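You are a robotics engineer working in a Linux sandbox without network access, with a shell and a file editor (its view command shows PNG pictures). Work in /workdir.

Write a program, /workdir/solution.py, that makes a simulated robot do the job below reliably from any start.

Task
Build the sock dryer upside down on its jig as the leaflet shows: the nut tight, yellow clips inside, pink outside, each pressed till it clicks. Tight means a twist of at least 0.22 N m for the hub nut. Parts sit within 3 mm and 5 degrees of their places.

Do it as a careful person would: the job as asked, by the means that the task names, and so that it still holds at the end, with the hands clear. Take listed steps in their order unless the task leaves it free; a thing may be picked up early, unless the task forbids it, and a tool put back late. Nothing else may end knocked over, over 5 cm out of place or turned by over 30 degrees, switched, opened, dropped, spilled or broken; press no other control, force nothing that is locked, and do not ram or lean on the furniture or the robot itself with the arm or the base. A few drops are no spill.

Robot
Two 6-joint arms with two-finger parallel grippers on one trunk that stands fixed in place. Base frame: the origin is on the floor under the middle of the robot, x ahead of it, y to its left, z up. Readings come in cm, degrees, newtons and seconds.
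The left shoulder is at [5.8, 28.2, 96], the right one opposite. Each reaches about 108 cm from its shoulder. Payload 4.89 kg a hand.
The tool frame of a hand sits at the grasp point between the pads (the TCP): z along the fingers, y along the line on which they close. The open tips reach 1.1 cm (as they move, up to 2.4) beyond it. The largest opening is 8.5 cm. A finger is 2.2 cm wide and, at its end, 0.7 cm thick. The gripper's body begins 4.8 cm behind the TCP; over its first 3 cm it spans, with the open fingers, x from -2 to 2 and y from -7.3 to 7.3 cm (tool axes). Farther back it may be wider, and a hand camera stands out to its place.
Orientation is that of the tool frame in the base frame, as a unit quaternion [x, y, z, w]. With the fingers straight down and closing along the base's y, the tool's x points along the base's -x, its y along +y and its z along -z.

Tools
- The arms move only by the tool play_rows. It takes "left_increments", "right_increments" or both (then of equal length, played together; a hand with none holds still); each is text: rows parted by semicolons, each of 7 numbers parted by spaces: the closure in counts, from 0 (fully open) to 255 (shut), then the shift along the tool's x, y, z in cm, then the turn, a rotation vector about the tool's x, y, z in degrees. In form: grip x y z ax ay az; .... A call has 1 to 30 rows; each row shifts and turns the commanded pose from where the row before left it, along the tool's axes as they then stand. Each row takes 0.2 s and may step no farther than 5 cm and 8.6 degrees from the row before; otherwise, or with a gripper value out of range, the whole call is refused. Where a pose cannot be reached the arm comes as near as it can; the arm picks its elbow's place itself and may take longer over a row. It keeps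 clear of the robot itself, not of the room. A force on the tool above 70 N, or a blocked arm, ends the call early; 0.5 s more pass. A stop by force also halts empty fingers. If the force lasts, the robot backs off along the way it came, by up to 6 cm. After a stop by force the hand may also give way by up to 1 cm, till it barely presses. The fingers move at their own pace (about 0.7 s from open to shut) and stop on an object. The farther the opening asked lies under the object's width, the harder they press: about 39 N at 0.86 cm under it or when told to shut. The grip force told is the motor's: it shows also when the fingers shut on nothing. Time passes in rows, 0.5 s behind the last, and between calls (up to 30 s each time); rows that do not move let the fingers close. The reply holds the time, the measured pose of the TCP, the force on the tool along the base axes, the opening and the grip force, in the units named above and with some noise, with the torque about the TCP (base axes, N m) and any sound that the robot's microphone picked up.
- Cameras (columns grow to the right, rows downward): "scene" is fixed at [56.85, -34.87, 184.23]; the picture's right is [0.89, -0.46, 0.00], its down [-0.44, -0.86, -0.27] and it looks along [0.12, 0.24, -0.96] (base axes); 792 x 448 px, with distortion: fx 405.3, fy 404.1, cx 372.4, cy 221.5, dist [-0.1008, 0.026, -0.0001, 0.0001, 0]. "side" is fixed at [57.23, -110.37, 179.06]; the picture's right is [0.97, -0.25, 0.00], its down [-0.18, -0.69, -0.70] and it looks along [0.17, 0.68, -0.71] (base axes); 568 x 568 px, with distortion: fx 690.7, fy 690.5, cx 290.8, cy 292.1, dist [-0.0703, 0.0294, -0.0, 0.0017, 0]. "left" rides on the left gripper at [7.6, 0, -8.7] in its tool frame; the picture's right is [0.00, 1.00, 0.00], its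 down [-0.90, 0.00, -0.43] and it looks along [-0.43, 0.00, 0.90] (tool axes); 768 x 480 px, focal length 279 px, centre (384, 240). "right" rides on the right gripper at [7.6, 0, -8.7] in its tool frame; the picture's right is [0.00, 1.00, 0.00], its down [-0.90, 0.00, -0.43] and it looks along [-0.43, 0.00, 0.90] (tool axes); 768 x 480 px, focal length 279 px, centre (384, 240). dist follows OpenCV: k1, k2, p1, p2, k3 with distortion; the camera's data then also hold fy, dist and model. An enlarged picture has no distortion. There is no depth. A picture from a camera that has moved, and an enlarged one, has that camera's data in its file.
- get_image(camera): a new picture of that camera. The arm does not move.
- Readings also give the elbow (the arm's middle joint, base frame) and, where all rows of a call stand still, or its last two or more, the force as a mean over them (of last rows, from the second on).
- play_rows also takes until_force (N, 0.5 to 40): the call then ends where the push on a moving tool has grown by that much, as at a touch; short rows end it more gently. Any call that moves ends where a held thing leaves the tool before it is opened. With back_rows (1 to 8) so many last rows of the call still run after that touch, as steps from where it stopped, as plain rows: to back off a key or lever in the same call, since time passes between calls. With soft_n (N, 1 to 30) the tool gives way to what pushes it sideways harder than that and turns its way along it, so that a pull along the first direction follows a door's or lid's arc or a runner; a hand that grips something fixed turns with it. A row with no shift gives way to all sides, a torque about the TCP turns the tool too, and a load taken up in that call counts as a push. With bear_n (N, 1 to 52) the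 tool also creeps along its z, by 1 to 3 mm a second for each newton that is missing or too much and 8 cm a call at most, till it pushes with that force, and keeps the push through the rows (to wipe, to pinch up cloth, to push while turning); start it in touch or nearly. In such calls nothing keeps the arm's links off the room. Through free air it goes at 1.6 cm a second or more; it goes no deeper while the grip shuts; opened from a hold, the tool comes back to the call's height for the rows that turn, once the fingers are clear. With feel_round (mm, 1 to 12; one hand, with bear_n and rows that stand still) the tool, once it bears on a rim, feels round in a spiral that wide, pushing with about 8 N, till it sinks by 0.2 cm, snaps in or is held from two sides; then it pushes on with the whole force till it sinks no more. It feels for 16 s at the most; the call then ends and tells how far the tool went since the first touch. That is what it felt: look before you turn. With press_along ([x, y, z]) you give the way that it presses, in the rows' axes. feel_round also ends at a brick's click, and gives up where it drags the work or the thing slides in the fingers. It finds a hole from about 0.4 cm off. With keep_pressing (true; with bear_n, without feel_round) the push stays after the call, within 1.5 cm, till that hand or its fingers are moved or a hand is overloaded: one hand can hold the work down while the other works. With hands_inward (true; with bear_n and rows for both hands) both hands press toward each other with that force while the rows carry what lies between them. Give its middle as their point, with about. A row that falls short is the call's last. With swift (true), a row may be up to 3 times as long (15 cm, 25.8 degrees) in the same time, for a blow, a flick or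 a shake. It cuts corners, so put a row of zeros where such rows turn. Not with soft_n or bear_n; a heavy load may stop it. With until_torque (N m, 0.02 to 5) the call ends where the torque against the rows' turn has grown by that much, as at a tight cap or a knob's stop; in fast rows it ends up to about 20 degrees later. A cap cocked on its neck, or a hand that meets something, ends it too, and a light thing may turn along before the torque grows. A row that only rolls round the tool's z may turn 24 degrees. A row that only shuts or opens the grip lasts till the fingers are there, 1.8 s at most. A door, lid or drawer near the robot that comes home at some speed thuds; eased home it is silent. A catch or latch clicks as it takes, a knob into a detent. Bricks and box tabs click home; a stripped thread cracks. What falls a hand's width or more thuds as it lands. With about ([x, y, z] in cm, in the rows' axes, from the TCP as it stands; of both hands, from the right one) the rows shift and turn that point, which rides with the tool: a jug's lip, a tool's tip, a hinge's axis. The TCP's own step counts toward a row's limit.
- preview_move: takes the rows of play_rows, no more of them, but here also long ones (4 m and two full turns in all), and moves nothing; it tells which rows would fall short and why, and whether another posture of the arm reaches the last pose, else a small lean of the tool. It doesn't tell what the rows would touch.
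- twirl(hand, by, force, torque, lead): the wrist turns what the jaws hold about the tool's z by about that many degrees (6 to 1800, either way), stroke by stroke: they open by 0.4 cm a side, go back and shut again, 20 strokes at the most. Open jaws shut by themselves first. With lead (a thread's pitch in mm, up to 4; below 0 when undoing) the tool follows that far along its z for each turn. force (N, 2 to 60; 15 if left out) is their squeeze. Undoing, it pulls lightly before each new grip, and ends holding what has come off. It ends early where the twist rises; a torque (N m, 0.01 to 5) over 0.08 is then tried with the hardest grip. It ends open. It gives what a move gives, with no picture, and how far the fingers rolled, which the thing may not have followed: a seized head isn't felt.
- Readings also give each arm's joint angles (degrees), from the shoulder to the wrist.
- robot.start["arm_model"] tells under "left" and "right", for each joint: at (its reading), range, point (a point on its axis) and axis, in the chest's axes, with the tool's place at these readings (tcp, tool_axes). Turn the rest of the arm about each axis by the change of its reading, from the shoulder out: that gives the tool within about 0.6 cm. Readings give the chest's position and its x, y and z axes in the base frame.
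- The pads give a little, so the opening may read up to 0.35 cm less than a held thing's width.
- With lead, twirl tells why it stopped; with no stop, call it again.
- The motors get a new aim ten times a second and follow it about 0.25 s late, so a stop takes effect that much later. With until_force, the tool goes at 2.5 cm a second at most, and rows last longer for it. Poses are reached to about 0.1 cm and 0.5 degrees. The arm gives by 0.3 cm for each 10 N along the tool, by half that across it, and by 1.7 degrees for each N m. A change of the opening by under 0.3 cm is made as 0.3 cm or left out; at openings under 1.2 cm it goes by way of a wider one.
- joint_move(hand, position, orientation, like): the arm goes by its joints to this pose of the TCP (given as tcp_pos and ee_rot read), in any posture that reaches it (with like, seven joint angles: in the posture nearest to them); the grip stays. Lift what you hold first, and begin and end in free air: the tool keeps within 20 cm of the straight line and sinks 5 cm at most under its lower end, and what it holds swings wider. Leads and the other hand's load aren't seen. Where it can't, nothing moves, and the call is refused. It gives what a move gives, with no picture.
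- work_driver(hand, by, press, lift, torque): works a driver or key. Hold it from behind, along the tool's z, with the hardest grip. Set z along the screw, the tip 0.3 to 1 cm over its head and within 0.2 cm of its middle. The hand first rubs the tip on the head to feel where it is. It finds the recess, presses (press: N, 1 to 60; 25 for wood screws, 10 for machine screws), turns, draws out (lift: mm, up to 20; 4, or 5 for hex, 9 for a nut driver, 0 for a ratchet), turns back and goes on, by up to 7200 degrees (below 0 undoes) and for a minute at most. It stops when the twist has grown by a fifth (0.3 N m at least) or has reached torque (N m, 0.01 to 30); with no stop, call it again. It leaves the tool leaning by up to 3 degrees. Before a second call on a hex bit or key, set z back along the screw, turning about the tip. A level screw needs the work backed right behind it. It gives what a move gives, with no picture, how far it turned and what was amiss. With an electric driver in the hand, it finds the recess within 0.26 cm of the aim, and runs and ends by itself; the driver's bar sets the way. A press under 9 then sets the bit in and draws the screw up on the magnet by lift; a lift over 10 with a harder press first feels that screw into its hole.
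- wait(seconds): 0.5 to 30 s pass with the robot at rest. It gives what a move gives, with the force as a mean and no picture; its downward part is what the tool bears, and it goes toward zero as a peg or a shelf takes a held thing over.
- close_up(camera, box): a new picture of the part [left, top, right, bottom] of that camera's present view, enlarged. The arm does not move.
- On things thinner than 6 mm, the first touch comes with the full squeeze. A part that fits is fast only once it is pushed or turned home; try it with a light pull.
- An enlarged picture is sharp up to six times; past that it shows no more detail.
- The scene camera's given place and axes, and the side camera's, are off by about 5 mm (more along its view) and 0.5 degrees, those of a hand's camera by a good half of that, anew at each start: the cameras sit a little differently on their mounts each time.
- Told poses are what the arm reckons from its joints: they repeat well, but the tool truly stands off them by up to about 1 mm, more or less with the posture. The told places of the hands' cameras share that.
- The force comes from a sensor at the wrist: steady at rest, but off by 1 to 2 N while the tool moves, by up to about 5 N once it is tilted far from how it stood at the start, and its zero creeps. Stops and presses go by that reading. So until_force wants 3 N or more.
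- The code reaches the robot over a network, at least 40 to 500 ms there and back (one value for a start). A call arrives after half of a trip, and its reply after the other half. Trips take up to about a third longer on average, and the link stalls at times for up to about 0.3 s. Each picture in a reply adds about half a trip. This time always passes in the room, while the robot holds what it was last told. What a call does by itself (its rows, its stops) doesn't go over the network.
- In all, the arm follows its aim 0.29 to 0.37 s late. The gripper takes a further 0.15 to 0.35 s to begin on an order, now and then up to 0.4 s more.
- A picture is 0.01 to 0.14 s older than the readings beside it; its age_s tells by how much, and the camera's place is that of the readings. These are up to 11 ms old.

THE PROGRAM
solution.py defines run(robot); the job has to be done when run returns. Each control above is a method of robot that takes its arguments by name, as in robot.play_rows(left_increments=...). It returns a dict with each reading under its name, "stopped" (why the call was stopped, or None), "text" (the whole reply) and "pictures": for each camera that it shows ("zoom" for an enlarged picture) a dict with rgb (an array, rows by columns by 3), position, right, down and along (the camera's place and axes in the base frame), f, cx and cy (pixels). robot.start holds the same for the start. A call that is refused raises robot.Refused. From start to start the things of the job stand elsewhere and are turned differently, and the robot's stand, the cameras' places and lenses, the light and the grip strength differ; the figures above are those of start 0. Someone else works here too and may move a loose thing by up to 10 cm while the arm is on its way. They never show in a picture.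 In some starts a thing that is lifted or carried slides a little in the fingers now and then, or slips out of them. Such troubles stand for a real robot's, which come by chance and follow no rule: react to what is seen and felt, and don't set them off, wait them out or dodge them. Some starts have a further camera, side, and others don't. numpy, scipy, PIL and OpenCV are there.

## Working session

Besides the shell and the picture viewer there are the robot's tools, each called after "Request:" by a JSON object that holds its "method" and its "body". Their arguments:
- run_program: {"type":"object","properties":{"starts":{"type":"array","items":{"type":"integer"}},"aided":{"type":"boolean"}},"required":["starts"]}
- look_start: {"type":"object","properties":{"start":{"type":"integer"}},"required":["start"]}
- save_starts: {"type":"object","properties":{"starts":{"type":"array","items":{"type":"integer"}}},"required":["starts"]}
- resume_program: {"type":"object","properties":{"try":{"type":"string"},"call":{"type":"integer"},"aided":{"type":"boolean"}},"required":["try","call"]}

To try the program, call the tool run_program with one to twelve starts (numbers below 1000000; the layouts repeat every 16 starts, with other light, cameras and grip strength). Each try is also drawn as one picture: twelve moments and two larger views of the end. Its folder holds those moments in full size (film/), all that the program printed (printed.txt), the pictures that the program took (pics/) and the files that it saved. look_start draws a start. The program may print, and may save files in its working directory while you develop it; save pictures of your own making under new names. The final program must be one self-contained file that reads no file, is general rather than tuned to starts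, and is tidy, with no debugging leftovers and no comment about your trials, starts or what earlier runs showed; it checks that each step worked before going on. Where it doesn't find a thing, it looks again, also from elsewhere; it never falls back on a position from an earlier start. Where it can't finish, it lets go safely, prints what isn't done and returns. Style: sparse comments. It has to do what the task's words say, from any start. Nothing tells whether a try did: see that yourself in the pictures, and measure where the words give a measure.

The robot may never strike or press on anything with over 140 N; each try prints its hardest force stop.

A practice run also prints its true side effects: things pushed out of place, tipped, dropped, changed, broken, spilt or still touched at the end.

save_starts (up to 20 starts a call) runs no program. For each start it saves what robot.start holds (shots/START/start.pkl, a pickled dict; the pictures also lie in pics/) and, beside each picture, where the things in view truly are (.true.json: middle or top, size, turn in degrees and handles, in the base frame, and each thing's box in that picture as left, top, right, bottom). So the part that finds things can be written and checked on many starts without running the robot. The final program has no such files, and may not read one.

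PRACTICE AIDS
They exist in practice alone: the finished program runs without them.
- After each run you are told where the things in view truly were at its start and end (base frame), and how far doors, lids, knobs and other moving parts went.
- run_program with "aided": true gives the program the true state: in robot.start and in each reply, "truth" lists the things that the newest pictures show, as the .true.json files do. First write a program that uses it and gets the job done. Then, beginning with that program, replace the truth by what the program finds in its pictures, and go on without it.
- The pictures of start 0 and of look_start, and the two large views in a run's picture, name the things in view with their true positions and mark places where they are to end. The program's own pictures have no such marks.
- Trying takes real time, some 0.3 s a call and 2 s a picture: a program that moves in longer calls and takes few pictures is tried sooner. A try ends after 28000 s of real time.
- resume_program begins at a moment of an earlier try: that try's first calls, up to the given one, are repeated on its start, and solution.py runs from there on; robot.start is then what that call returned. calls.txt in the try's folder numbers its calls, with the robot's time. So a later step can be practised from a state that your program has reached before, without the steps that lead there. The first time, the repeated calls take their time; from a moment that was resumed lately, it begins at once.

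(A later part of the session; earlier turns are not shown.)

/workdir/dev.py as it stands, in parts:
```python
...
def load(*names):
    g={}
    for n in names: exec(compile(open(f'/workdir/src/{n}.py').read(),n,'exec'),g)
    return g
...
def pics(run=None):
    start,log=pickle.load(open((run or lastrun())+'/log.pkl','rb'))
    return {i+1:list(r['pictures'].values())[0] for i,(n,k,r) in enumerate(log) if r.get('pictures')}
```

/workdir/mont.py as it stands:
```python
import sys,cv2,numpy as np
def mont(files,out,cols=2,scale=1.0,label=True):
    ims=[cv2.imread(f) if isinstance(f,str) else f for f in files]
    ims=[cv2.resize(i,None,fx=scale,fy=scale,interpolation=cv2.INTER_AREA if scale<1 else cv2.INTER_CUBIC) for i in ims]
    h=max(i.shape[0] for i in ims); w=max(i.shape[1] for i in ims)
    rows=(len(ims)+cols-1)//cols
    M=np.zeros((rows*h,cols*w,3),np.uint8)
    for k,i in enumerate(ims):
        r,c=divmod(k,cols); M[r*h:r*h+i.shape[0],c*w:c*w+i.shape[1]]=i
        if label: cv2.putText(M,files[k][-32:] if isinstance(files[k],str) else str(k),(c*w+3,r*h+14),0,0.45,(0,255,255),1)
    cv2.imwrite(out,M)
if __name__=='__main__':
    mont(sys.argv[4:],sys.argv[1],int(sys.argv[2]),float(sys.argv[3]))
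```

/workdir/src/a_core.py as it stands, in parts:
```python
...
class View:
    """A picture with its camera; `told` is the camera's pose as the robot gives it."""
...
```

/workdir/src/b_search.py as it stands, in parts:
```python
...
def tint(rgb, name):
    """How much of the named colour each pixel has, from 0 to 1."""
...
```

Request:
{"method": "resume_program", "body": {"try": "runs/017_start0", "call": 340, "aided": true}}

```text
start 0: the program ran to its end; ended at 1459 s after 391 calls; force stops 0; side effects: none; picture: runs/018_start0/film.png
truly, at the start (base frame, cm): dryer arm middle [75.4, 22.4, 74.7], turned -89.0 degrees; dryer arm middle [66.2, -28.5, 74.7], turned -68.0 degrees; dryer arm middle [67.7, 7.2, 74.7], turned 31.0 degrees; dryer arm middle [68.7, -53.1, 74.7], turned -155.0 degrees; dryer arm middle [70.3, 21.4, 74.7], turned 101.0 degrees; dryer arm middle [74.7, -36.7, 74.7], turned -98.0 degrees; hub nut middle [108.1, 24.8, 75.2], turned 168.0 degrees; yellow sock clip middle [80.0, 28.0, 78.0], turned -90.0 degrees; yellow sock clip middle [80.0, 22.5, 78.0], turned -90.0 degrees; yellow sock clip middle [80.0, 17.0, 78.0], turned -90.0 degrees; yellow sock clip middle [85.6, 28.0, 78.0], turned -90.0 degrees; yellow sock clip middle [85.6, 22.5, 78.0], turned -90.0 degrees; yellow sock clip middle [85.6, 17.0, 78.0], turned -90.0 degrees; pink sock clip middle [80.0, -35.0, 78.0], turned -90.0 degrees; pink sock clip middle [80.0, -40.5, 78.0], turned -90.0 degrees; pink sock clip middle [80.0, -46.0, 78.0], turned -90.0 degrees
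truly, at the end (base frame, cm): dryer arm middle [70.7, -4.7, 76.3], turned 150.0 degrees; dryer arm middle [70.8, -13.4, 76.3], turned -150.0 degrees; dryer arm middle [78.5, -0.2, 76.3], turned 88.0 degrees; dryer arm middle [85.9, -13.4, 76.3], turned -30.0 degrees; dryer arm middle [86.0, -4.7, 76.3], turned 30.0 degrees; dryer arm middle [78.4, -17.8, 76.3], turned -90.0 degrees; hub nut middle [78.3, -9.0, 78.0], turned 40.0 degrees; yellow sock clip middle [70.5, -4.5, 79.4], turned -30.0 degrees; yellow sock clip middle [78.5, 0.1, 79.4], turned -89.0 degrees; yellow sock clip middle [86.2, -13.6, 79.4], turned 149.0 degrees; yellow sock clip middle [70.5, -13.5, 79.4], turned 31.0 degrees; yellow sock clip middle [78.4, -18.1, 79.4], turned 91.0 degrees; yellow sock clip middle [86.3, -4.5, 79.4], turned -148.0 degrees; pink sock clip middle [91.1, -1.7, 79.4], turned -150.0 degrees; pink sock clip middle [65.6, -1.7, 79.4], turned 150.0 degrees; pink sock clip middle [78.3, -23.7, 79.4], turned 90.0 degrees
Trouble: the right hand was stopped on its way.
Trouble: the pink clip isn't where it was.
Trouble: the fingers missed the pink clip.
Trouble: the fingers missed the pink clip.
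Trouble: the pink clip slipped out.
```

```bash
cd /workdir; head -62 runs/018_start0/log.txt | grep -v "close_up\|get_image" | cut -c1-230; grep -n "TROUBLE" runs/018_start0/log.txt
```

```text
   #1 wait r t 780.9 [39.91, -37.92, 104.02] F [0.1, -0.3, 1.0] M [0.04, 0.0, -0.01] w 2.75 0.0 {'seconds': 0.5} 
checkpoint 1
   #2 play_ l t 783.2 [84.75, 16.8, 89.0] F [-1.3, -1.5, 0.5] M [0.25, -0.14, -0.01] w 2.79 0.1  
spots yellow [81.481 17.798 74.   ] [array([89.507, -3.362, 75.5  ]), array([83.045, -7.307, 75.5  ]), array([73.293, -7.354, 75.5  ]), array([ 83.635, -13.189,  75.5  ]), array([67.065, -3.538, 75.5  ]), array([78.652,  3.527, 75
   #4 play_ l t 788.4 [40.08, 38.04, 103.94] F [0.1, -1.7, 0.2] M [0.26, 0.05, -0.02] w 2.79 0.0  
   #5 play_ r t 793.5 [89.81, -3.22, 92.97] F [0.5, 0.0, 0.6] M [0.01, 0.1, 0.01] w 2.75 0.1  
   #7 play_ r t 795.9 [90.94, -11.45, 90.54] F [0.3, 0.0, 1.3] M [0.0, 0.06, 0.01] w 2.75 0.0  
   #9 play_ r t 798.2 [84.38, 3.13, 90.52] F [0.3, -0.4, 0.6] M [0.07, 0.05, 0.0] w 2.75 0.0  
inspect yellow [89.507 -3.362 75.5  ] (array([[ 0.412,  0.182, -0.893, 93.749],
       [-0.911,  0.045, -0.411, -0.163],
       [-0.034,  0.982,  0.184, 74.297]]), 0.1568627450980392, 306, 'T:est-true [ 4.61  2.84 -4.48] yaw 82.3 tilt 79.4/0')
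   #11 play_ r t 801.1 [87.38, -5.29, 92.37] F [0.3, 0.2, 0.8] M [-0.05, 0.06, -0.02] w 2.75 0.1  
   #13 play_ r t 803.5 [88.06, -13.74, 90.52] F [-0.4, 0.0, 1.2] M [0.02, -0.06, -0.01] w 2.75 0.0  
   #15 play_ r t 805.7 [81.49, 0.86, 90.56] F [0.1, -0.1, 1.1] M [0.03, -0.01, 0.01] w 2.75 0.0  
inspect yellow [83.045 -7.307 75.5  ] (array([[-0.985,  0.059, -0.162, 78.956],
       [-0.019,  0.895,  0.445, -5.55 ],
       [ 0.171,  0.442, -0.881, 78.206]]), 0.24262295081967214, 305, 'T:est-true [-0.09 -4.14 -4.19] yaw -88.9 tilt 151.7/0')
   #17 play_ r t 808.1 [81.24, -3.21, 90.49] F [-0.2, 0.1, 1.2] M [0.0, -0.03, 0.0] w 2.75 0.0  
   #19 play_ r t 810.2 [78.67, -13.55, 90.46] F [0.2, 0.2, 1.3] M [-0.01, 0.04, -0.02] w 2.75 0.0  
   #21 play_ r t 812.6 [71.34, 0.76, 90.45] F [0.3, -0.3, 0.8] M [0.06, 0.01, -0.03] w 2.75 0.1  
inspect yellow [73.293 -7.354 75.5  ] (array([[ -0.471,   0.366,   0.802,  69.125],
       [  0.504,  -0.635,   0.586, -15.058],
       [  0.724,   0.681,   0.115,  73.75 ]]), 0.22427440633245382, 379, 'T:est-true [-6.45  5.03 -5.26] yaw 42.1 tilt 83.4/0')
   #23 play_ r t 818.1 [39.79, -37.97, 103.89] F [0.2, 0.3, 1.0] M [-0.03, 0.03, -0.02] w 2.75 0.2  
spots yellow None [array([ 70.084, -13.578,  75.5  ]), array([66.556, -2.417, 75.5  ]), array([85.187, 19.18 , 75.5  ]), array([ 90.147, -15.521,  75.5  ]), array([ 78.36 , -22.057,  75.5  ]), array([ 83.313, -11.648,  75.5  ]), a
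   #25 play_ r t 822.9 [78.3, -9.84, 90.56] F [0.2, 0.1, 1.3] M [0.01, -0.01, 0.0] w 2.75 0.0  
   #27 play_ r t 824.9 [75.15, -20.14, 90.5] F [-0.1, 0.3, 1.1] M [-0.02, -0.02, -0.02] w 2.75 0.0  
   #29 play_ r t 827.4 [68.64, -5.42, 90.47] F [0.0, -0.1, 0.9] M [0.02, -0.04, -0.02] w 2.75 0.0  
inspect yellow [ 70.084 -13.578  75.5  ] (array([[  0.04 ,   0.536,  -0.844,  71.878],
       [  0.111,  -0.841,  -0.529, -12.316],
       [ -0.993,  -0.073,  -0.093,  74.934]]), 0.09955752212389381, 452, 'T:est-true [-1.29 -9.51 -4.78] yaw -79.8 tilt 95.3/0')
   #31 play_ r t 829.9 [74.0, 2.51, 90.52] F [0.0, -0.1, 0.9] M [0.05, -0.02, -0.01] w 2.75 0.0  
   #33 play_ r t 831.9 [72.53, -7.97, 90.5] F [-0.3, 0.4, 1.3] M [-0.04, -0.05, -0.01] w 2.75 0.0  
   #35 play_ r t 834.3 [63.79, 5.37, 90.47] F [-0.1, 0.2, 1.0] M [0.0, -0.04, 0.0] w 2.75 0.0  
inspect yellow [66.556 -2.417 75.5  ] (array([[  0.39 ,   0.388,  -0.835,  75.06 ],
       [ -0.514,  -0.661,  -0.547, -10.261],
       [ -0.764,   0.643,  -0.058,  75.667]]), 0.23736263736263735, 455, 'T:est-true [ 1.92 -7.52 -3.93] yaw -22.8 tilt 93.3/0')
   #37 play_ r t 839.8 [39.76, -37.94, 103.79] F [0.0, 0.5, 1.4] M [-0.05, 0.0, -0.02] w 2.75 0.1  
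   #38 play_ l t 844.5 [89.81, 18.06, 92.36] F [0.2, -1.3, 0.1] M [0.19, 0.05, 0.04] w 2.79 0.1  
   #40 play_ l t 846.9 [85.0, 10.98, 90.45] F [-0.4, -1.3, 0.7] M [0.19, -0.04, -0.01] w 2.79 0.1  
   #42 play_ l t 849.1 [89.38, 26.39, 90.54] F [-0.6, -1.7, 0.3] M [0.28, -0.06, 0.02] w 2.79 0.0  
inspect yellow [85.187 19.18  75.5  ] (array([[ 0.016,  0.034,  0.999, 81.25 ],
229:TROUBLE the right hand was stopped on its way
255:TROUBLE the pink clip isn't where it was
392:TROUBLE the fingers missed the pink clip
408:TROUBLE the fingers missed the pink clip
452:TROUBLE the pink clip slipped out
```

```bash
cd /workdir && sed -n '62,125p' runs/018_start0/log.txt | grep -v "^   #" | cut -c1-220; echo ......; sed -n '226,470p' runs/018_start0/log.txt | grep -v "^   #" | cut -c1-220 | head -70; python3 - <<'F'
from dev import *
from mont import mont
G=load('a_core','b_parts','b_search');globals().update(G)
P=pics('runs/018_start0')
ims=[]
for k in (3,24,41):
    v=View(P[k]);ims+=[np.ascontiguousarray(P[k]['rgb'][...,::-1]),cv2.cvtColor((tint(v.smooth,'yellow')*255).astype('u1'),cv2.COLOR_GRAY2BGR)]
mont(ims[::2]+ims[1::2],'v/a.png',3,.65,label=False)
F
```

```text
inspect yellow [85.187 19.18  75.5  ] (array([[ 0.016,  0.034,  0.999, 81.25 ],
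       [ 1.   ,  0.019, -0.017, 18.599],
       [-0.02 ,  0.999, -0.033, 76.386]]), 0.5553097345132744, 452, 'T:est-true [-0.15 -0.06  0.07] yaw 0.1 tilt 91.9/91')
plan yellow 9.726 left (array([-0.   ,  2.322,  3.532]), array([ 0.   , -0.259, -0.966]), array([ 0.   , -0.966,  0.259]), array([71.182, 11.993, 74.596]), None)
measure yellow [ 0.01   0.045 -0.005  0.    -0.004  0.163] 0.954 130 T:est-true [-0.14 -0.01  0.07] yaw 0.2 tilt 91.9/91
measure yellow [ 0.009 -0.006 -0.002 -0.    -0.004 -0.035] 0.944 124 T:est-true [-0.13 -0.02  0.07] yaw 0.2 tilt 91.9/91
checkpoint 57
plan yellow 6.49 left (array([-0.   ,  2.347,  4.905]), array([-0.   ,  0.5  , -0.866]), array([ 0.   , -0.866, -0.5  ]), array([79.928, 17.269, 74.6  ]), None)
measure yellow [ 0.067  0.022  0.003  0.    -0.    -0.308] 0.774 133 T:est-true [-0.15  0.02 -0.  ] yaw -0.2 tilt 90.0/91
measure yellow [ 0.01  -0.015  0.016 -0.    -0.002 -0.027] 0.707 133 T:est-true [-0.14  0.01  0.02] yaw -0.2 tilt 90.0/91
held yellow [-0.056 -0.001 -0.039 -0.012  0.043  0.04 ] 0.761 113 T:est-true [ 0.   -0.02 -0.04] yaw -0.1 tilt 0.5/1
base [-0.242 -0.014 -0.027  0.032  0.006  0.459] [0.75, 0.0, 0.0] 186
off [ 0.035 -0.028  1.228]
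off [ 0.069  0.003 -0.005]
measure yellow [-0.009 -0.003 -0.006 -0.002  0.311 -0.423] 0.856 118 T:est-true [-0.02  0.   -0.03] yaw -0.2 tilt 0.3/0
checkpoint 73
plan yellow 2.141 left (array([0. , 0. , 5.8]), array([-0.985,  0.   , -0.174]), array([ 0.174,  0.   , -0.985]), array([ 70.199, -13.548,  76.003]), -150)
measure yellow [-0.073  0.03  -0.005  0.58  -0.144  0.43 ] 1.0 75 T:est-true [-0.09  0.03 -0.04] yaw 0.2 tilt 0.6/0
measure yellow [ 0.    -0.009  0.012  0.025 -0.137 -0.286] 1.0 76 T:est-true [-0.09  0.02 -0.02] yaw -0.0 tilt 0.6/0
held yellow [ 0.041 -0.008  0.002 -0.211  0.433 -0.079] 0.964 28 T:est-true [-0.18  0.04 -0.04] yaw 0.0 tilt 0.3/1
base [ 0.014 -0.041  0.     0.     0.001  0.607] [0.87, 0.0, 0.96] 166
......
TROUBLE the right hand was stopped on its way
checkpoint 155
spots pink [ 79.408 -23.018  74.   ] [array([ 78.167, -28.338,  75.5  ])]
inspect pink [ 78.167 -28.338  75.5  ] (array([[ -0.359,   0.015,  -0.933,  81.402],
       [ -0.933,  -0.041,   0.358, -29.695],
       [ -0.033,   0.999,   0.029,  74.658]]), 0.6238532110091743, 436, 'T:est-true [0.03 0.02 0.16] yaw -0.0 tilt 88.4/91')
plan pink 11.483 right (array([0.326, 2.726, 4.905]), array([-0.104, -0.489,  0.866]), array([-0.18 , -0.847, -0.5  ]), array([ 79.94 , -35.167,  74.6  ]), None)
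measure pink [-0.017 -0.01   0.002 -0.001 -0.001  0.084] 0.482 112 T:est-true [0.01 0.01 0.16] yaw 0.1 tilt 88.4/91
measure pink [-0.15   0.04   0.003 -0.001 -0.001  0.574] 0.408 98 T:est-true [-0.14  0.05  0.16] yaw 0.6 tilt 88.4/91
TROUBLE the pink clip isn't where it was
plan pink 4.637 right (array([0. , 0. , 5.8]), array([-0.985,  0.   , -0.174]), array([ 0.174,  0.   , -0.985]), array([78.414,  5.84 , 76.006]), 90)
measure pink [ 0.129  0.213  0.009 -0.508  0.081 -0.1  ] 0.935 77 T:est-true [5.69 5.56 0.01] yaw 0.1 tilt 0.5/0
measure pink [ 0.005  0.018  0.002 -0.25   0.054  0.009] 0.987 79 T:est-true [5.69 5.58 0.01] yaw 0.1 tilt 0.8/0
held pink [-0.054  0.005 -0.01   0.185 -1.013  0.059] 1.0 29 T:est-true [-12.6    7.56   1.98] yaw 59.5 tilt 1.3/0
base [-0.044 -0.071  0.002  0.    -0.001 -2.361] [0.98, 0.0, 0.78] 115
off [0.072 0.018 1.248]
off [0.032 0.028 0.918]
off [0.032 0.028 0.918]
off [0.022 0.028 0.888]
off [0.06  0.029 0.148]
pressed [-3.  -0.8 19.2] 0.11 heard: snap
measure pink [ 0.131 -0.028  0.01   0.071  0.065 -0.324] 1.0 77 T:est-true [-11.97   7.45   0.02] yaw 56.9 tilt 0.1/0
checkpoint 200
plan pink 1.554 right (array([0. , 0. , 5.8]), array([-0.985,  0.   , -0.174]), array([ 0.174,  0.   , -0.985]), array([ 78.269, -23.759,  76.002]), -90)
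measure pink [ 0.143  0.254  0.011  0.189  0.07  -0.232] 1.0 79 T:est-true [0.12 0.09 0.01] yaw -0.1 tilt 0.2/0
measure pink [-0.018 -0.022  0.011 -0.688  0.017 -0.03 ] 0.987 77 T:est-true [0.1  0.07 0.02] yaw -0.1 tilt 0.5/0
held pink [-0.098 -0.01  -0.038  0.026 -0.757 -0.032] 0.862 29 T:est-true [0.08 0.01 0.04] yaw 0.1 tilt 0.8/0
base [-0.028  0.079  0.001  0.     0.    -0.201] [0.8, 0.0, 0.82] 99
off [ 0.004 -0.026  1.229]
off [0.004 0.014 0.949]
off [-0.006  0.014  0.929]
off [-0.006  0.024  0.909]
off [-0.116  0.038  0.029]
pressed [0.2 0.  1.3] 0.0 heard: snap
measure pink [-0.019  0.094  0.003  0.027  0.106 -0.038] 0.808 78 T:est-true [0.08 0.06 0.01] yaw -0.5 tilt 0.1/0
checkpoint 221
plan pink 2.395 right (array([0. , 0. , 5.8]), array([-0.985,  0.   , -0.174]), array([ 0.174,  0.   , -0.985]), array([ 65.5  , -16.386,  76.002]), -150)
measure pink [ 0.122  0.222  0.01   0.24  -0.022 -0.342] 1.0 78 T:est-true [  7.5  -17.43   3.41] yaw 20.8 tilt 0.2/91
measure pink [ 0.024  0.006  0.012 -0.702  0.089  0.045] 0.987 76 T:est-true [  7.52 -17.42   3.42] yaw 20.9 tilt 0.5/91
held pink [-0.062 -0.01  -0.027 -0.029 -0.929 -0.041] 1.0 29 T:est-true [-12.63   7.38   2.09] yaw -59.5 tilt 1.2/0
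base [-0.106 -0.01  -0.001  0.     0.003 -1.034] [0.98, 0.0, 1.0] 97
off [0.02  0.043 1.245]
off [-0.008  0.009  0.935]
off [-0.018  0.009  0.925]
off [-0.018  0.009  0.915]
off [-0.04  -0.087  0.175]
pressed [-2.6 -1.3 25.4] 0.15 heard: snap
measure pink [-0.001 -0.115  0.01   0.051  0.101  0.124] 1.0 81 T:est-true [-12.73   7.46   0.01] yaw -60.6 tilt 0.1/0
checkpoint 246
spots pink [ 78.212 -28.488  74.   ] [array([ 78.206, -28.497,  75.5  ])]
inspect pink [ 78.206 -28.497  75.5  ] (array([[ -0.361,  -0.007,  -0.932,  81.416],
       [ -0.927,  -0.105,   0.36 , -29.689],
       [ -0.101,   0.994,   0.032,  74.655]]), 0.6528735632183909, 435, 'T:est-true [0.05 0.04 0.16] yaw -0.3 tilt 88.2/91')
plan pink 10.02 right (array([0.28 , 2.618, 5.211]), array([-0.139, -0.655,  0.743]), array([-0.155, -0.727, -0.669]), array([ 79.94 , -35.167,  74.6  ]), None)
measure pink [-0.123 -0.06  -0.    -0.    -0.     1.555] 0.49 104 T:est-true [-0.08 -0.03  0.16] yaw 1.3 tilt 88.2/91
measure pink [-0.051  0.005  0.001 -0.    -0.     0.14 ] 0.48 100 T:est-true [-0.13 -0.02  0.16] yaw 1.4 tilt 88.2/91
TROUBLE the fingers missed the pink clip
plan pink 10.692 right (array([0.326, 2.726, 4.905]), array([ 0.104,  0.489, -0.866]), array([-0.18 , -0.847, -0.5  ]), array([ 79.94 , -35.167,  74.6  ]), None)
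measure pink [ 0.396  0.697 -0.    -0.     0.001 -6.355] 0.453 150 T:est-true [-0.13  0.08  0.16] yaw 1.0 tilt 88.2/91
measure pink [-0.003  0.064  0.002 -0.001  0.001 -1.051] 0.517 151 T:est-true [-0.14  0.14  0.17] yaw -0.0 tilt 88.2/91
TROUBLE the fingers missed the pink clip
plan pink 10.403 right (array([-0.   ,  2.347,  1.895]), array([ 0.   , -0.5  , -0.866]), array([ 0.   , -0.866,  0.5  ]), array([ 71.284, -30.007,  74.591]), None)
measure pink [ 0.316 -0.261 -0.005 -0.002 -0.003 -4.957] 0.573 124 T:est-true [ 0.18 -0.02  0.16] yaw -1.0 tilt 88.2/91
measure pink [ 0.36  -0.263 -0.002 -0.001 -0.002  0.153] 0.426 108 T:est-true [ 0.54 -0.28  0.16] yaw -0.8 tilt 88.2/91
checkpoint 289
plan pink 10.3 right (array([-0.   ,  2.347,  6.705]), array([-0.   ,  0.5  , -0.866]), array([ 0.   , -0.866, -0.5  ]), array([ 79.94 , -35.167,  74.6  ]), None)
measure pink [ 0.834  0.086  0.007  0.    -0.001  2.141] 0.578 135 T:est-true [ 0.22  0.09 -0.  ] yaw 0.3 tilt 90.0/91
measure pink [ 0.002 -0.     0.009  0.    -0.     0.029] 0.597 134 T:est-true [0.22 0.09 0.01] yaw 0.3 tilt 90.0/91
held pink [ 0.099 -0.017  0.034 -0.354 -0.291  0.591] 0.739 115 T:est-true [-0.03  0.04  0.01] yaw -0.7 tilt 0.3/1
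base [ 0.223  0.059 -0.025  0.005 -0.015 -0.14 ] [0.6, 0.0, 0.0] 179
```

View /workdir/v/a.png

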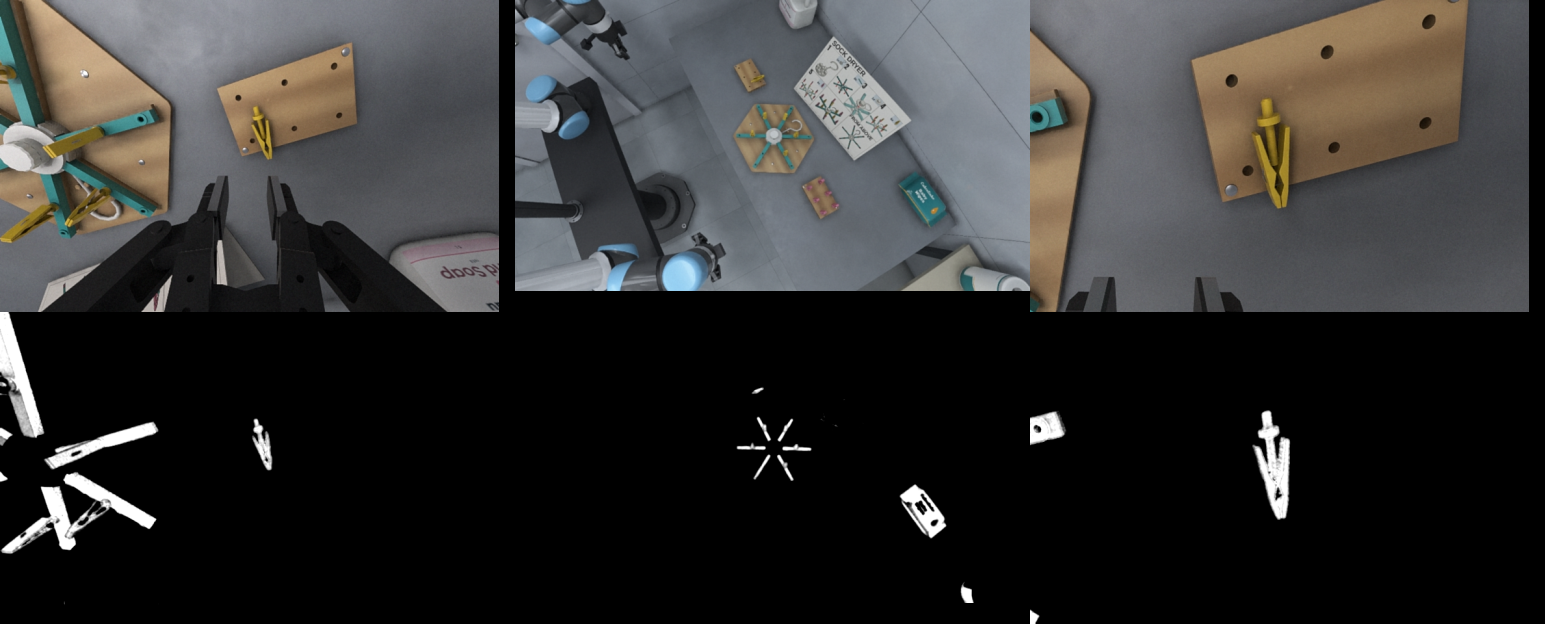

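```bash
cd /workdir && sed -n '222,229p;386,392p;404,408p;440,475p' runs/018_start0/log.txt | cut -c1-250; grep "^miss" runs/018_start0/log.txt | tr '\n' ' '; python3 - <<'F'
from dev import *
from mont import mont
P=pics('runs/018_start0')
print([k for k in P if 156<k<175 or 246<k<300])
ks=[k for k in P if 156<k<175][-3:]+[k for k in P if 246<k<300][-6:]
mont([np.ascontiguousarray(P[k]['rgb'][...,::-1]) for k in ks],'v/a.png',3,.65,label=False)
F
```

```text
   #148 play_ r t 1035.0 [80.0, -40.33, 84.78] F [-0.1, 0.3, 1.4] M [-0.05, -0.04, 0.0] w 2.75 0.1  
   #149 play_ r t 1037.7 [80.09, -40.38, 80.36] F [-0.1, -0.1, 1.0] M [0.01, -0.03, 0.0] w 2.75 0.0 {'until_force': 5} 
   #150 close_up right
measure pink [-0.008 -0.026  0.005 -0.372  0.005  0.069] 0.987 77 T:est-true [0.09 0.08 0.02] yaw -0.0 tilt 0.2/0
   #151 play_ r t 1039.7 [80.09, -40.38, 80.37] F [-0.1, 0.2, 1.5] M [-0.03, -0.04, 0.01] w 1.2 38.8  
   #152 play_ r t 1040.9 [80.08, -40.36, 81.87] F [0.1, 0.1, 1.3] M [-0.03, 0.0, -0.02] w 1.2 38.5  
   #153 play_ r t 1043.6 [79.41, -22.97, 91.75] F [0.3, 0.3, 1.1] M [-0.03, 0.0, 0.01] w 0.0 31.4  ['heard: thud', 'stopped in row 9 (right hand): the held thing left the tool; the commanded pose is now the measured one']
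TROUBLE the right hand was stopped on its way
measure pink [-0.123 -0.06  -0.    -0.    -0.     1.555] 0.49 104 T:est-true [-0.08 -0.03  0.16] yaw 1.3 tilt 88.2/91
   #257 play_ r t 1220.9 [76.34, -28.57, 81.83] F [0.6, 0.1, 1.4] M [-0.01, 0.21, -0.05] w 2.75 0.1  
   #258 play_ r t 1223.6 [76.29, -28.43, 77.28] F [0.8, -0.1, 0.9] M [0.03, 0.18, -0.02] w 2.75 0.0 {'until_force': 5} 
   #259 close_up right
measure pink [-0.051  0.005  0.001 -0.    -0.     0.14 ] 0.48 100 T:est-true [-0.13 -0.02  0.16] yaw 1.4 tilt 88.2/91
   #260 play_ r t 1225.7 [76.22, -28.51, 77.43] F [-1.1, -3.2, 3.2] M [-0.03, 0.19, -0.05] w 0.0 31.4  
TROUBLE the fingers missed the pink clip
   #270 play_ r t 1248.2 [76.85, -27.75, 77.56] F [0.0, -0.8, 1.7] M [0.06, 0.12, 0.0] w 2.79 0.1 {'until_force': 5} 
   #271 close_up right
measure pink [-0.003  0.064  0.002 -0.001  0.001 -1.051] 0.517 151 T:est-true [-0.14  0.14  0.17] yaw -0.0 tilt 88.2/91
   #272 play_ r t 1250.4 [76.78, -28.0, 77.88] F [-5.0, -7.8, 8.3] M [-0.13, 0.26, -0.04] w 0.0 28.9  
TROUBLE the fingers missed the pink clip
   #297 play_ r t 1305.1 [77.66, -35.21, 83.34] F [1.2, -0.9, 0.6] M [0.08, 0.18, 0.07] w 1.12 38.7  
   #298 get_image right
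   #299 close_up right
held pink [ 0.099 -0.017  0.034 -0.354 -0.291  0.591] 0.739 115 T:est-true [-0.03  0.04  0.01] yaw -0.7 tilt 0.3/1
base [ 0.223  0.059 -0.025  0.005 -0.015 -0.14 ] [0.6, 0.0, 0.0] 179
   #300 play_ r t 1307.1 [77.6, -34.88, 83.02] F [0.7, -0.7, 0.6] M [0.06, 0.13, 0.04] w 1.12 38.8  
   #301 play_ r t 1308.4 [77.6, -34.87, 82.61] F [1.0, -0.5, 0.5] M [0.04, 0.17, 0.03] w 1.12 38.3  
off [-0.065  0.035  1.218]
   #302 play_ r t 1310.0 [77.55, -34.88, 82.5] F [1.0, -0.5, 1.1] M [0.05, 0.1, 0.03] w 1.12 38.3 {'until_force': 6} ["stopped in row 4 (right hand): the force on the tool changed by as much as was asked; the commanded pose now lies on the row's line
off [-0.048 -0.006  1.131]
   #303 play_ r t 1311.3 [77.64, -34.92, 82.48] F [0.7, -0.6, 0.5] M [0.05, 0.15, 0.02] w 1.12 38.8  
   #304 play_ r t 1321.3 [78.0, -35.05, 81.26] F [0.8, -0.3, 0.6] M [0.04, 0.17, -0.02] w 0.0 30.1 {'bear_n': 8, 'feel_round': 4, 'press_along': [0.865, 0.016, 0.501]} ['the right tool went since the first touch: [0.38, -0.11, -0.2]', 'stopped in row
TROUBLE the pink clip slipped out
   #305 wait r t 1322.5 [78.01, -35.04, 81.29] F [0.8, -0.4, 0.7] M [0.05, 0.17, -0.01] w 0.0 30.0 {'seconds': 0.5} 
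   #306 wait r t 1323.7 [78.01, -35.04, 81.29] F [0.8, -0.4, 0.6] M [0.05, 0.18, -0.01] w 0.0 30.7 {'seconds': 0.5} 
checkpoint 306
   #307 play_ r t 1326.9 [83.66, -34.71, 89.03] F [-0.1, -0.4, 1.3] M [0.07, -0.03, 0.0] w 2.79 0.1  
   #308 get_image right
spots pink [ 80.307 -35.073  74.   ] [array([ 80.735, -34.815,  75.5  ])]
   #309 play_ r t 1329.2 [89.54, -33.98, 90.52] F [-0.4, -0.5, 1.2] M [0.06, -0.07, -0.01] w 2.79 0.0  
   #310 close_up right
   #311 play_ r t 1331.2 [83.47, -42.57, 90.45] F [0.0, 0.3, 1.2] M [-0.02, -0.01, 0.0] w 2.79 0.1  
   #312 close_up right
   #313 play_ r t 1333.4 [81.95, -26.71, 90.5] F [-0.1, -0.2, 0.8] M [0.05, -0.05, 0.0] w 2.79 0.0  
   #314 close_up right
inspect pink [ 80.735 -34.815  75.5  ] (array([[  0.881,   0.473,   0.005,  80.091],
       [ -0.473,   0.881,   0.002, -34.96 ],
       [ -0.003,  -0.004,   1.   ,  74.625]]), 0.93, 300, 'T:est-true [0.11 0.05 0.03] yaw -1.2 tilt 0.3/0')
   #315 play_ r t 1338.4 [39.92, -37.79, 104.1] F [-0.1, 0.0, 1.3] M [0.01, -0.03, -0.01] w 2.79 0.0  
   #316 get_image scene
plan pink 3.933 right (array([0. , 0. , 5.8]), array([-0.985,  0.   , -0.174]), array([ 0.174,  0.   , -0.985]), array([65.519, -1.526, 76.004]), 150)
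   #317 play_ r t 1343.9 [80.07, -34.99, 85.1] F [0.0, 0.0, 1.7] M [0.03, 0.02, -0.01] w 2.79 0.0  
   #318 close_up right
measure pink [-0.042 -0.023  0.005  0.002 -0.     0.222] 0.915 82 T:est-true [0.06 0.02 0.03] yaw -1.0 tilt 0.3/0
   #319 play_ r t 1345.3 [80.05, -34.99, 84.79] F [0.3, 0.0, 1.3] M [0.02, 0.06, -0.03] w 2.79 0.1  
   #320 play_ r t 1347.9 [80.06, -34.98, 80.44] F [0.2, 0.1, 1.3] M [0.01, 0.05, -0.03] w 2.79 0.1 {'until_force': 5} 
miss 30 0.029 miss 90 -0.535 miss 90 -0.184 miss 90 -0.084 miss 150 0.293 miss 150 -0.076 miss -150 -0.219 miss -150 0.01 miss -90 0.057 miss -30 -0.018 [157, 159, 161, 163, 165, 167, 170, 248, 250, 252, 254, 256, 259, 266, 268, 271, 278, 280, 283, 291, 294, 298, 299]
```

View /workdir/v/a.png

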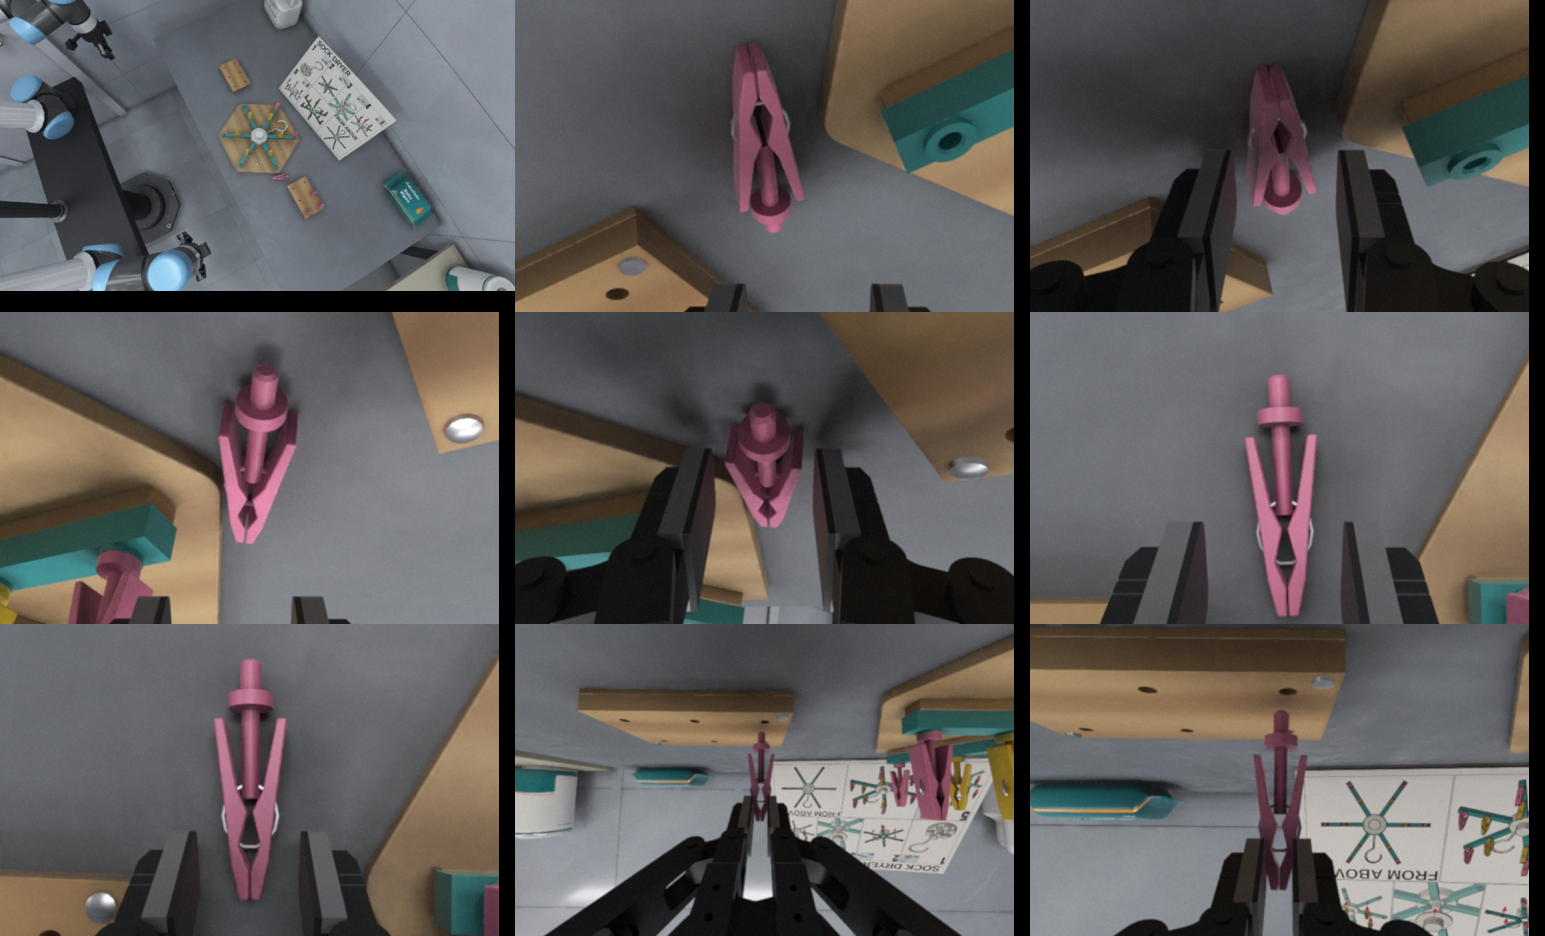

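```bash
cd /workdir && awk '/^miss 30/{n=1} /^miss 150 -0/{n=0} n' runs/018_start0/log.txt | grep -v "close_up\|get_image" | cut -c1-160 | head -42; python3 - <<'F'
import pickle
start,log=pickle.load(open('runs/018_start0/log.pkl','rb'))
last=None
for i,(n,k,r) in enumerate(log):
    if i>330 and r.get('pictures'):
        th=r['truth']['things'] if isinstance(r['truth'],dict) else r['truth']
        c=[(x['name'][:4],x['centre'][:2],x['yaw'],x['tilt']) for x in th if abs(x['centre'][0]-78.4)<1 and x['centre'][1]>-2]
        if c!=last: print(i+1,c)
        last=c
F
```

```text
miss 30 0.029
checkpoint 342
   #343 play_ r t 1386.5 [79.1, 5.84, 86.66] F [0.3, -0.1, 0.9] M [0.02, 0.02, 0.0] w 2.75 0.0  
measure pink [-0.246 -0.027  0.008  0.231 -0.052  0.812] 1.0 78 T:est-true [-12.02   7.33   0.03] yaw 57.7 tilt 0.3/0
jig [ 0.022  0.041  0.004  0.002  0.001 -0.075] [1.0, 0.0, 0.0, 0.0]
miss 90 -0.535
   #346 play_ r t 1388.2 [78.76, 5.76, 86.18] F [0.1, 0.3, 1.0] M [-0.03, -0.01, -0.01] w 2.75 0.0  
   #347 play_ r t 1390.9 [78.88, 5.7, 81.77] F [0.1, 0.2, 1.5] M [-0.06, -0.01, 0.02] w 2.75 0.1 {'until_force': 5} 
   #348 play_ r t 1392.8 [78.87, 5.71, 81.77] F [0.0, 0.2, 1.5] M [-0.04, -0.03, 0.02] w 1.2 38.9  
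   #349 play_ r t 1394.9 [78.46, 5.71, 81.82] F [2.4, -0.2, 1.4] M [-0.07, -0.16, 0.33] w 1.2 38.7 {'until_force': 10} 
   #350 play_ r t 1396.7 [78.36, 5.77, 81.84] F [0.2, 0.1, 1.2] M [-0.03, 0.01, 0.0] w 2.75 0.1  
   #351 play_ r t 1398.6 [78.44, 5.71, 86.67] F [-0.2, 0.3, 0.8] M [-0.04, -0.03, -0.03] w 2.75 0.0  
measure pink [ 0.205 -0.003  0.011 -0.087 -0.008  0.963] 1.0 76 T:est-true [-12.35   7.32   0.04] yaw 57.6 tilt 0.2/0
jig [ 0.039  0.032  0.004  0.001 -0.001 -0.088] [0.96, 0.0, 0.0, 0.0]
miss 90 -0.184
   #354 play_ r t 1400.3 [78.39, 5.75, 86.15] F [-0.1, -0.1, 1.2] M [-0.02, -0.02, 0.0] w 2.75 0.0  
   #355 play_ r t 1402.9 [78.53, 5.74, 81.84] F [0.2, 0.0, 1.3] M [-0.03, 0.02, 0.02] w 2.75 0.1 {'until_force': 5} 
   #356 play_ r t 1404.6 [78.53, 5.74, 81.83] F [-0.1, -0.1, 1.5] M [-0.04, -0.03, 0.0] w 1.2 38.3  
   #357 play_ r t 1406.3 [78.31, 5.73, 81.84] F [0.8, -0.5, 1.4] M [-0.16, -0.01, 0.1] w 1.2 38.5 {'until_force': 10} 
   #358 play_ r t 1408.2 [78.3, 5.74, 81.84] F [0.0, 0.2, 1.0] M [-0.04, -0.01, -0.01] w 2.75 0.0  
   #359 play_ r t 1410.1 [78.25, 5.68, 86.63] F [-0.2, -0.3, 0.7] M [0.03, -0.03, -0.02] w 2.75 0.0  
measure pink [ 0.149 -0.015  0.008 -0.017 -0.011  0.349] 1.0 78 T:est-true [-12.49   7.31   0.05] yaw 58.0 tilt 0.2/0
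jig [-0.01   0.019  0.005  0.002  0.    -0.107] [0.96, 0.0, 0.0, 0.0]
miss 90 -0.084
checkpoint 361
   #362 play_ r t 1413.4 [65.42, -1.81, 86.59] F [0.0, 0.3, 1.2] M [-0.02, -0.04, 0.0] w 2.75 0.0  
measure pink [-0.003  0.009  0.008 -0.008  0.006  0.322] 1.0 77 T:est-true [0.05 0.08 0.02] yaw -0.3 tilt 0.2/0
jig [0.028 0.05  0.006 0.    0.002 0.018] [0.98, 0.0, 0.0, 0.0]
miss 150 0.293
   #365 play_ r t 1415.0 [65.32, -1.83, 86.12] F [-0.1, -0.2, 1.3] M [0.0, -0.08, 0.01] w 2.75 0.1  
   #366 play_ r t 1417.6 [65.4, -1.83, 81.78] F [0.1, -0.1, 1.5] M [-0.01, -0.02, 0.01] w 2.75 0.1 {'until_force': 5} 
   #367 play_ r t 1419.5 [65.4, -1.83, 81.79] F [0.2, 0.0, 1.4] M [0.01, -0.02, 0.0] w 1.2 38.6  
   #368 play_ r t 1421.5 [65.6, -1.63, 81.8] F [-2.2, -1.4, 1.6] M [-0.03, -0.04, -0.27] w 1.2 38.5 {'until_force': 10} 
   #369 play_ r t 1423.2 [65.65, -1.53, 81.79] F [-0.4, -0.1, 1.0] M [0.01, -0.11, -0.01] w 2.75 0.0  
   #370 play_ r t 1425.1 [65.63, -1.54, 86.64] F [-0.3, -0.1, 0.9] M [0.01, -0.07, -0.01] w 2.75 0.1  
measure pink [ 0.055  0.043  0.007 -0.007  0.076 -0.993] 1.0 77 T:est-true [0.05 0.08 0.03] yaw -0.3 tilt 0.3/0
jig [-0.007  0.046  0.006  0.001  0.003 -0.017] [1.0, 0.0, 0.0, 0.0]
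339 [('drye', [78.5, -0.3], 87.0, 0), ('yell', [78.5, 0.1], -90.0, 0)]
352 [('drye', [78.3, -0.3], 88.0, 0), ('yell', [78.3, 0.1], -89.0, 0)]
360 [('drye', [78.3, -0.3], 89.0, 0), ('yell', [78.3, 0.1], -89.0, 0)]
371 [('drye', [78.5, -0.2], 88.0, 0), ('yell', [78.6, 0.1], -90.0, 0)]
383 [('drye', [78.5, -0.2], 88.0, 0), ('yell', [78.5, 0.1], -89.0, 0)]
```

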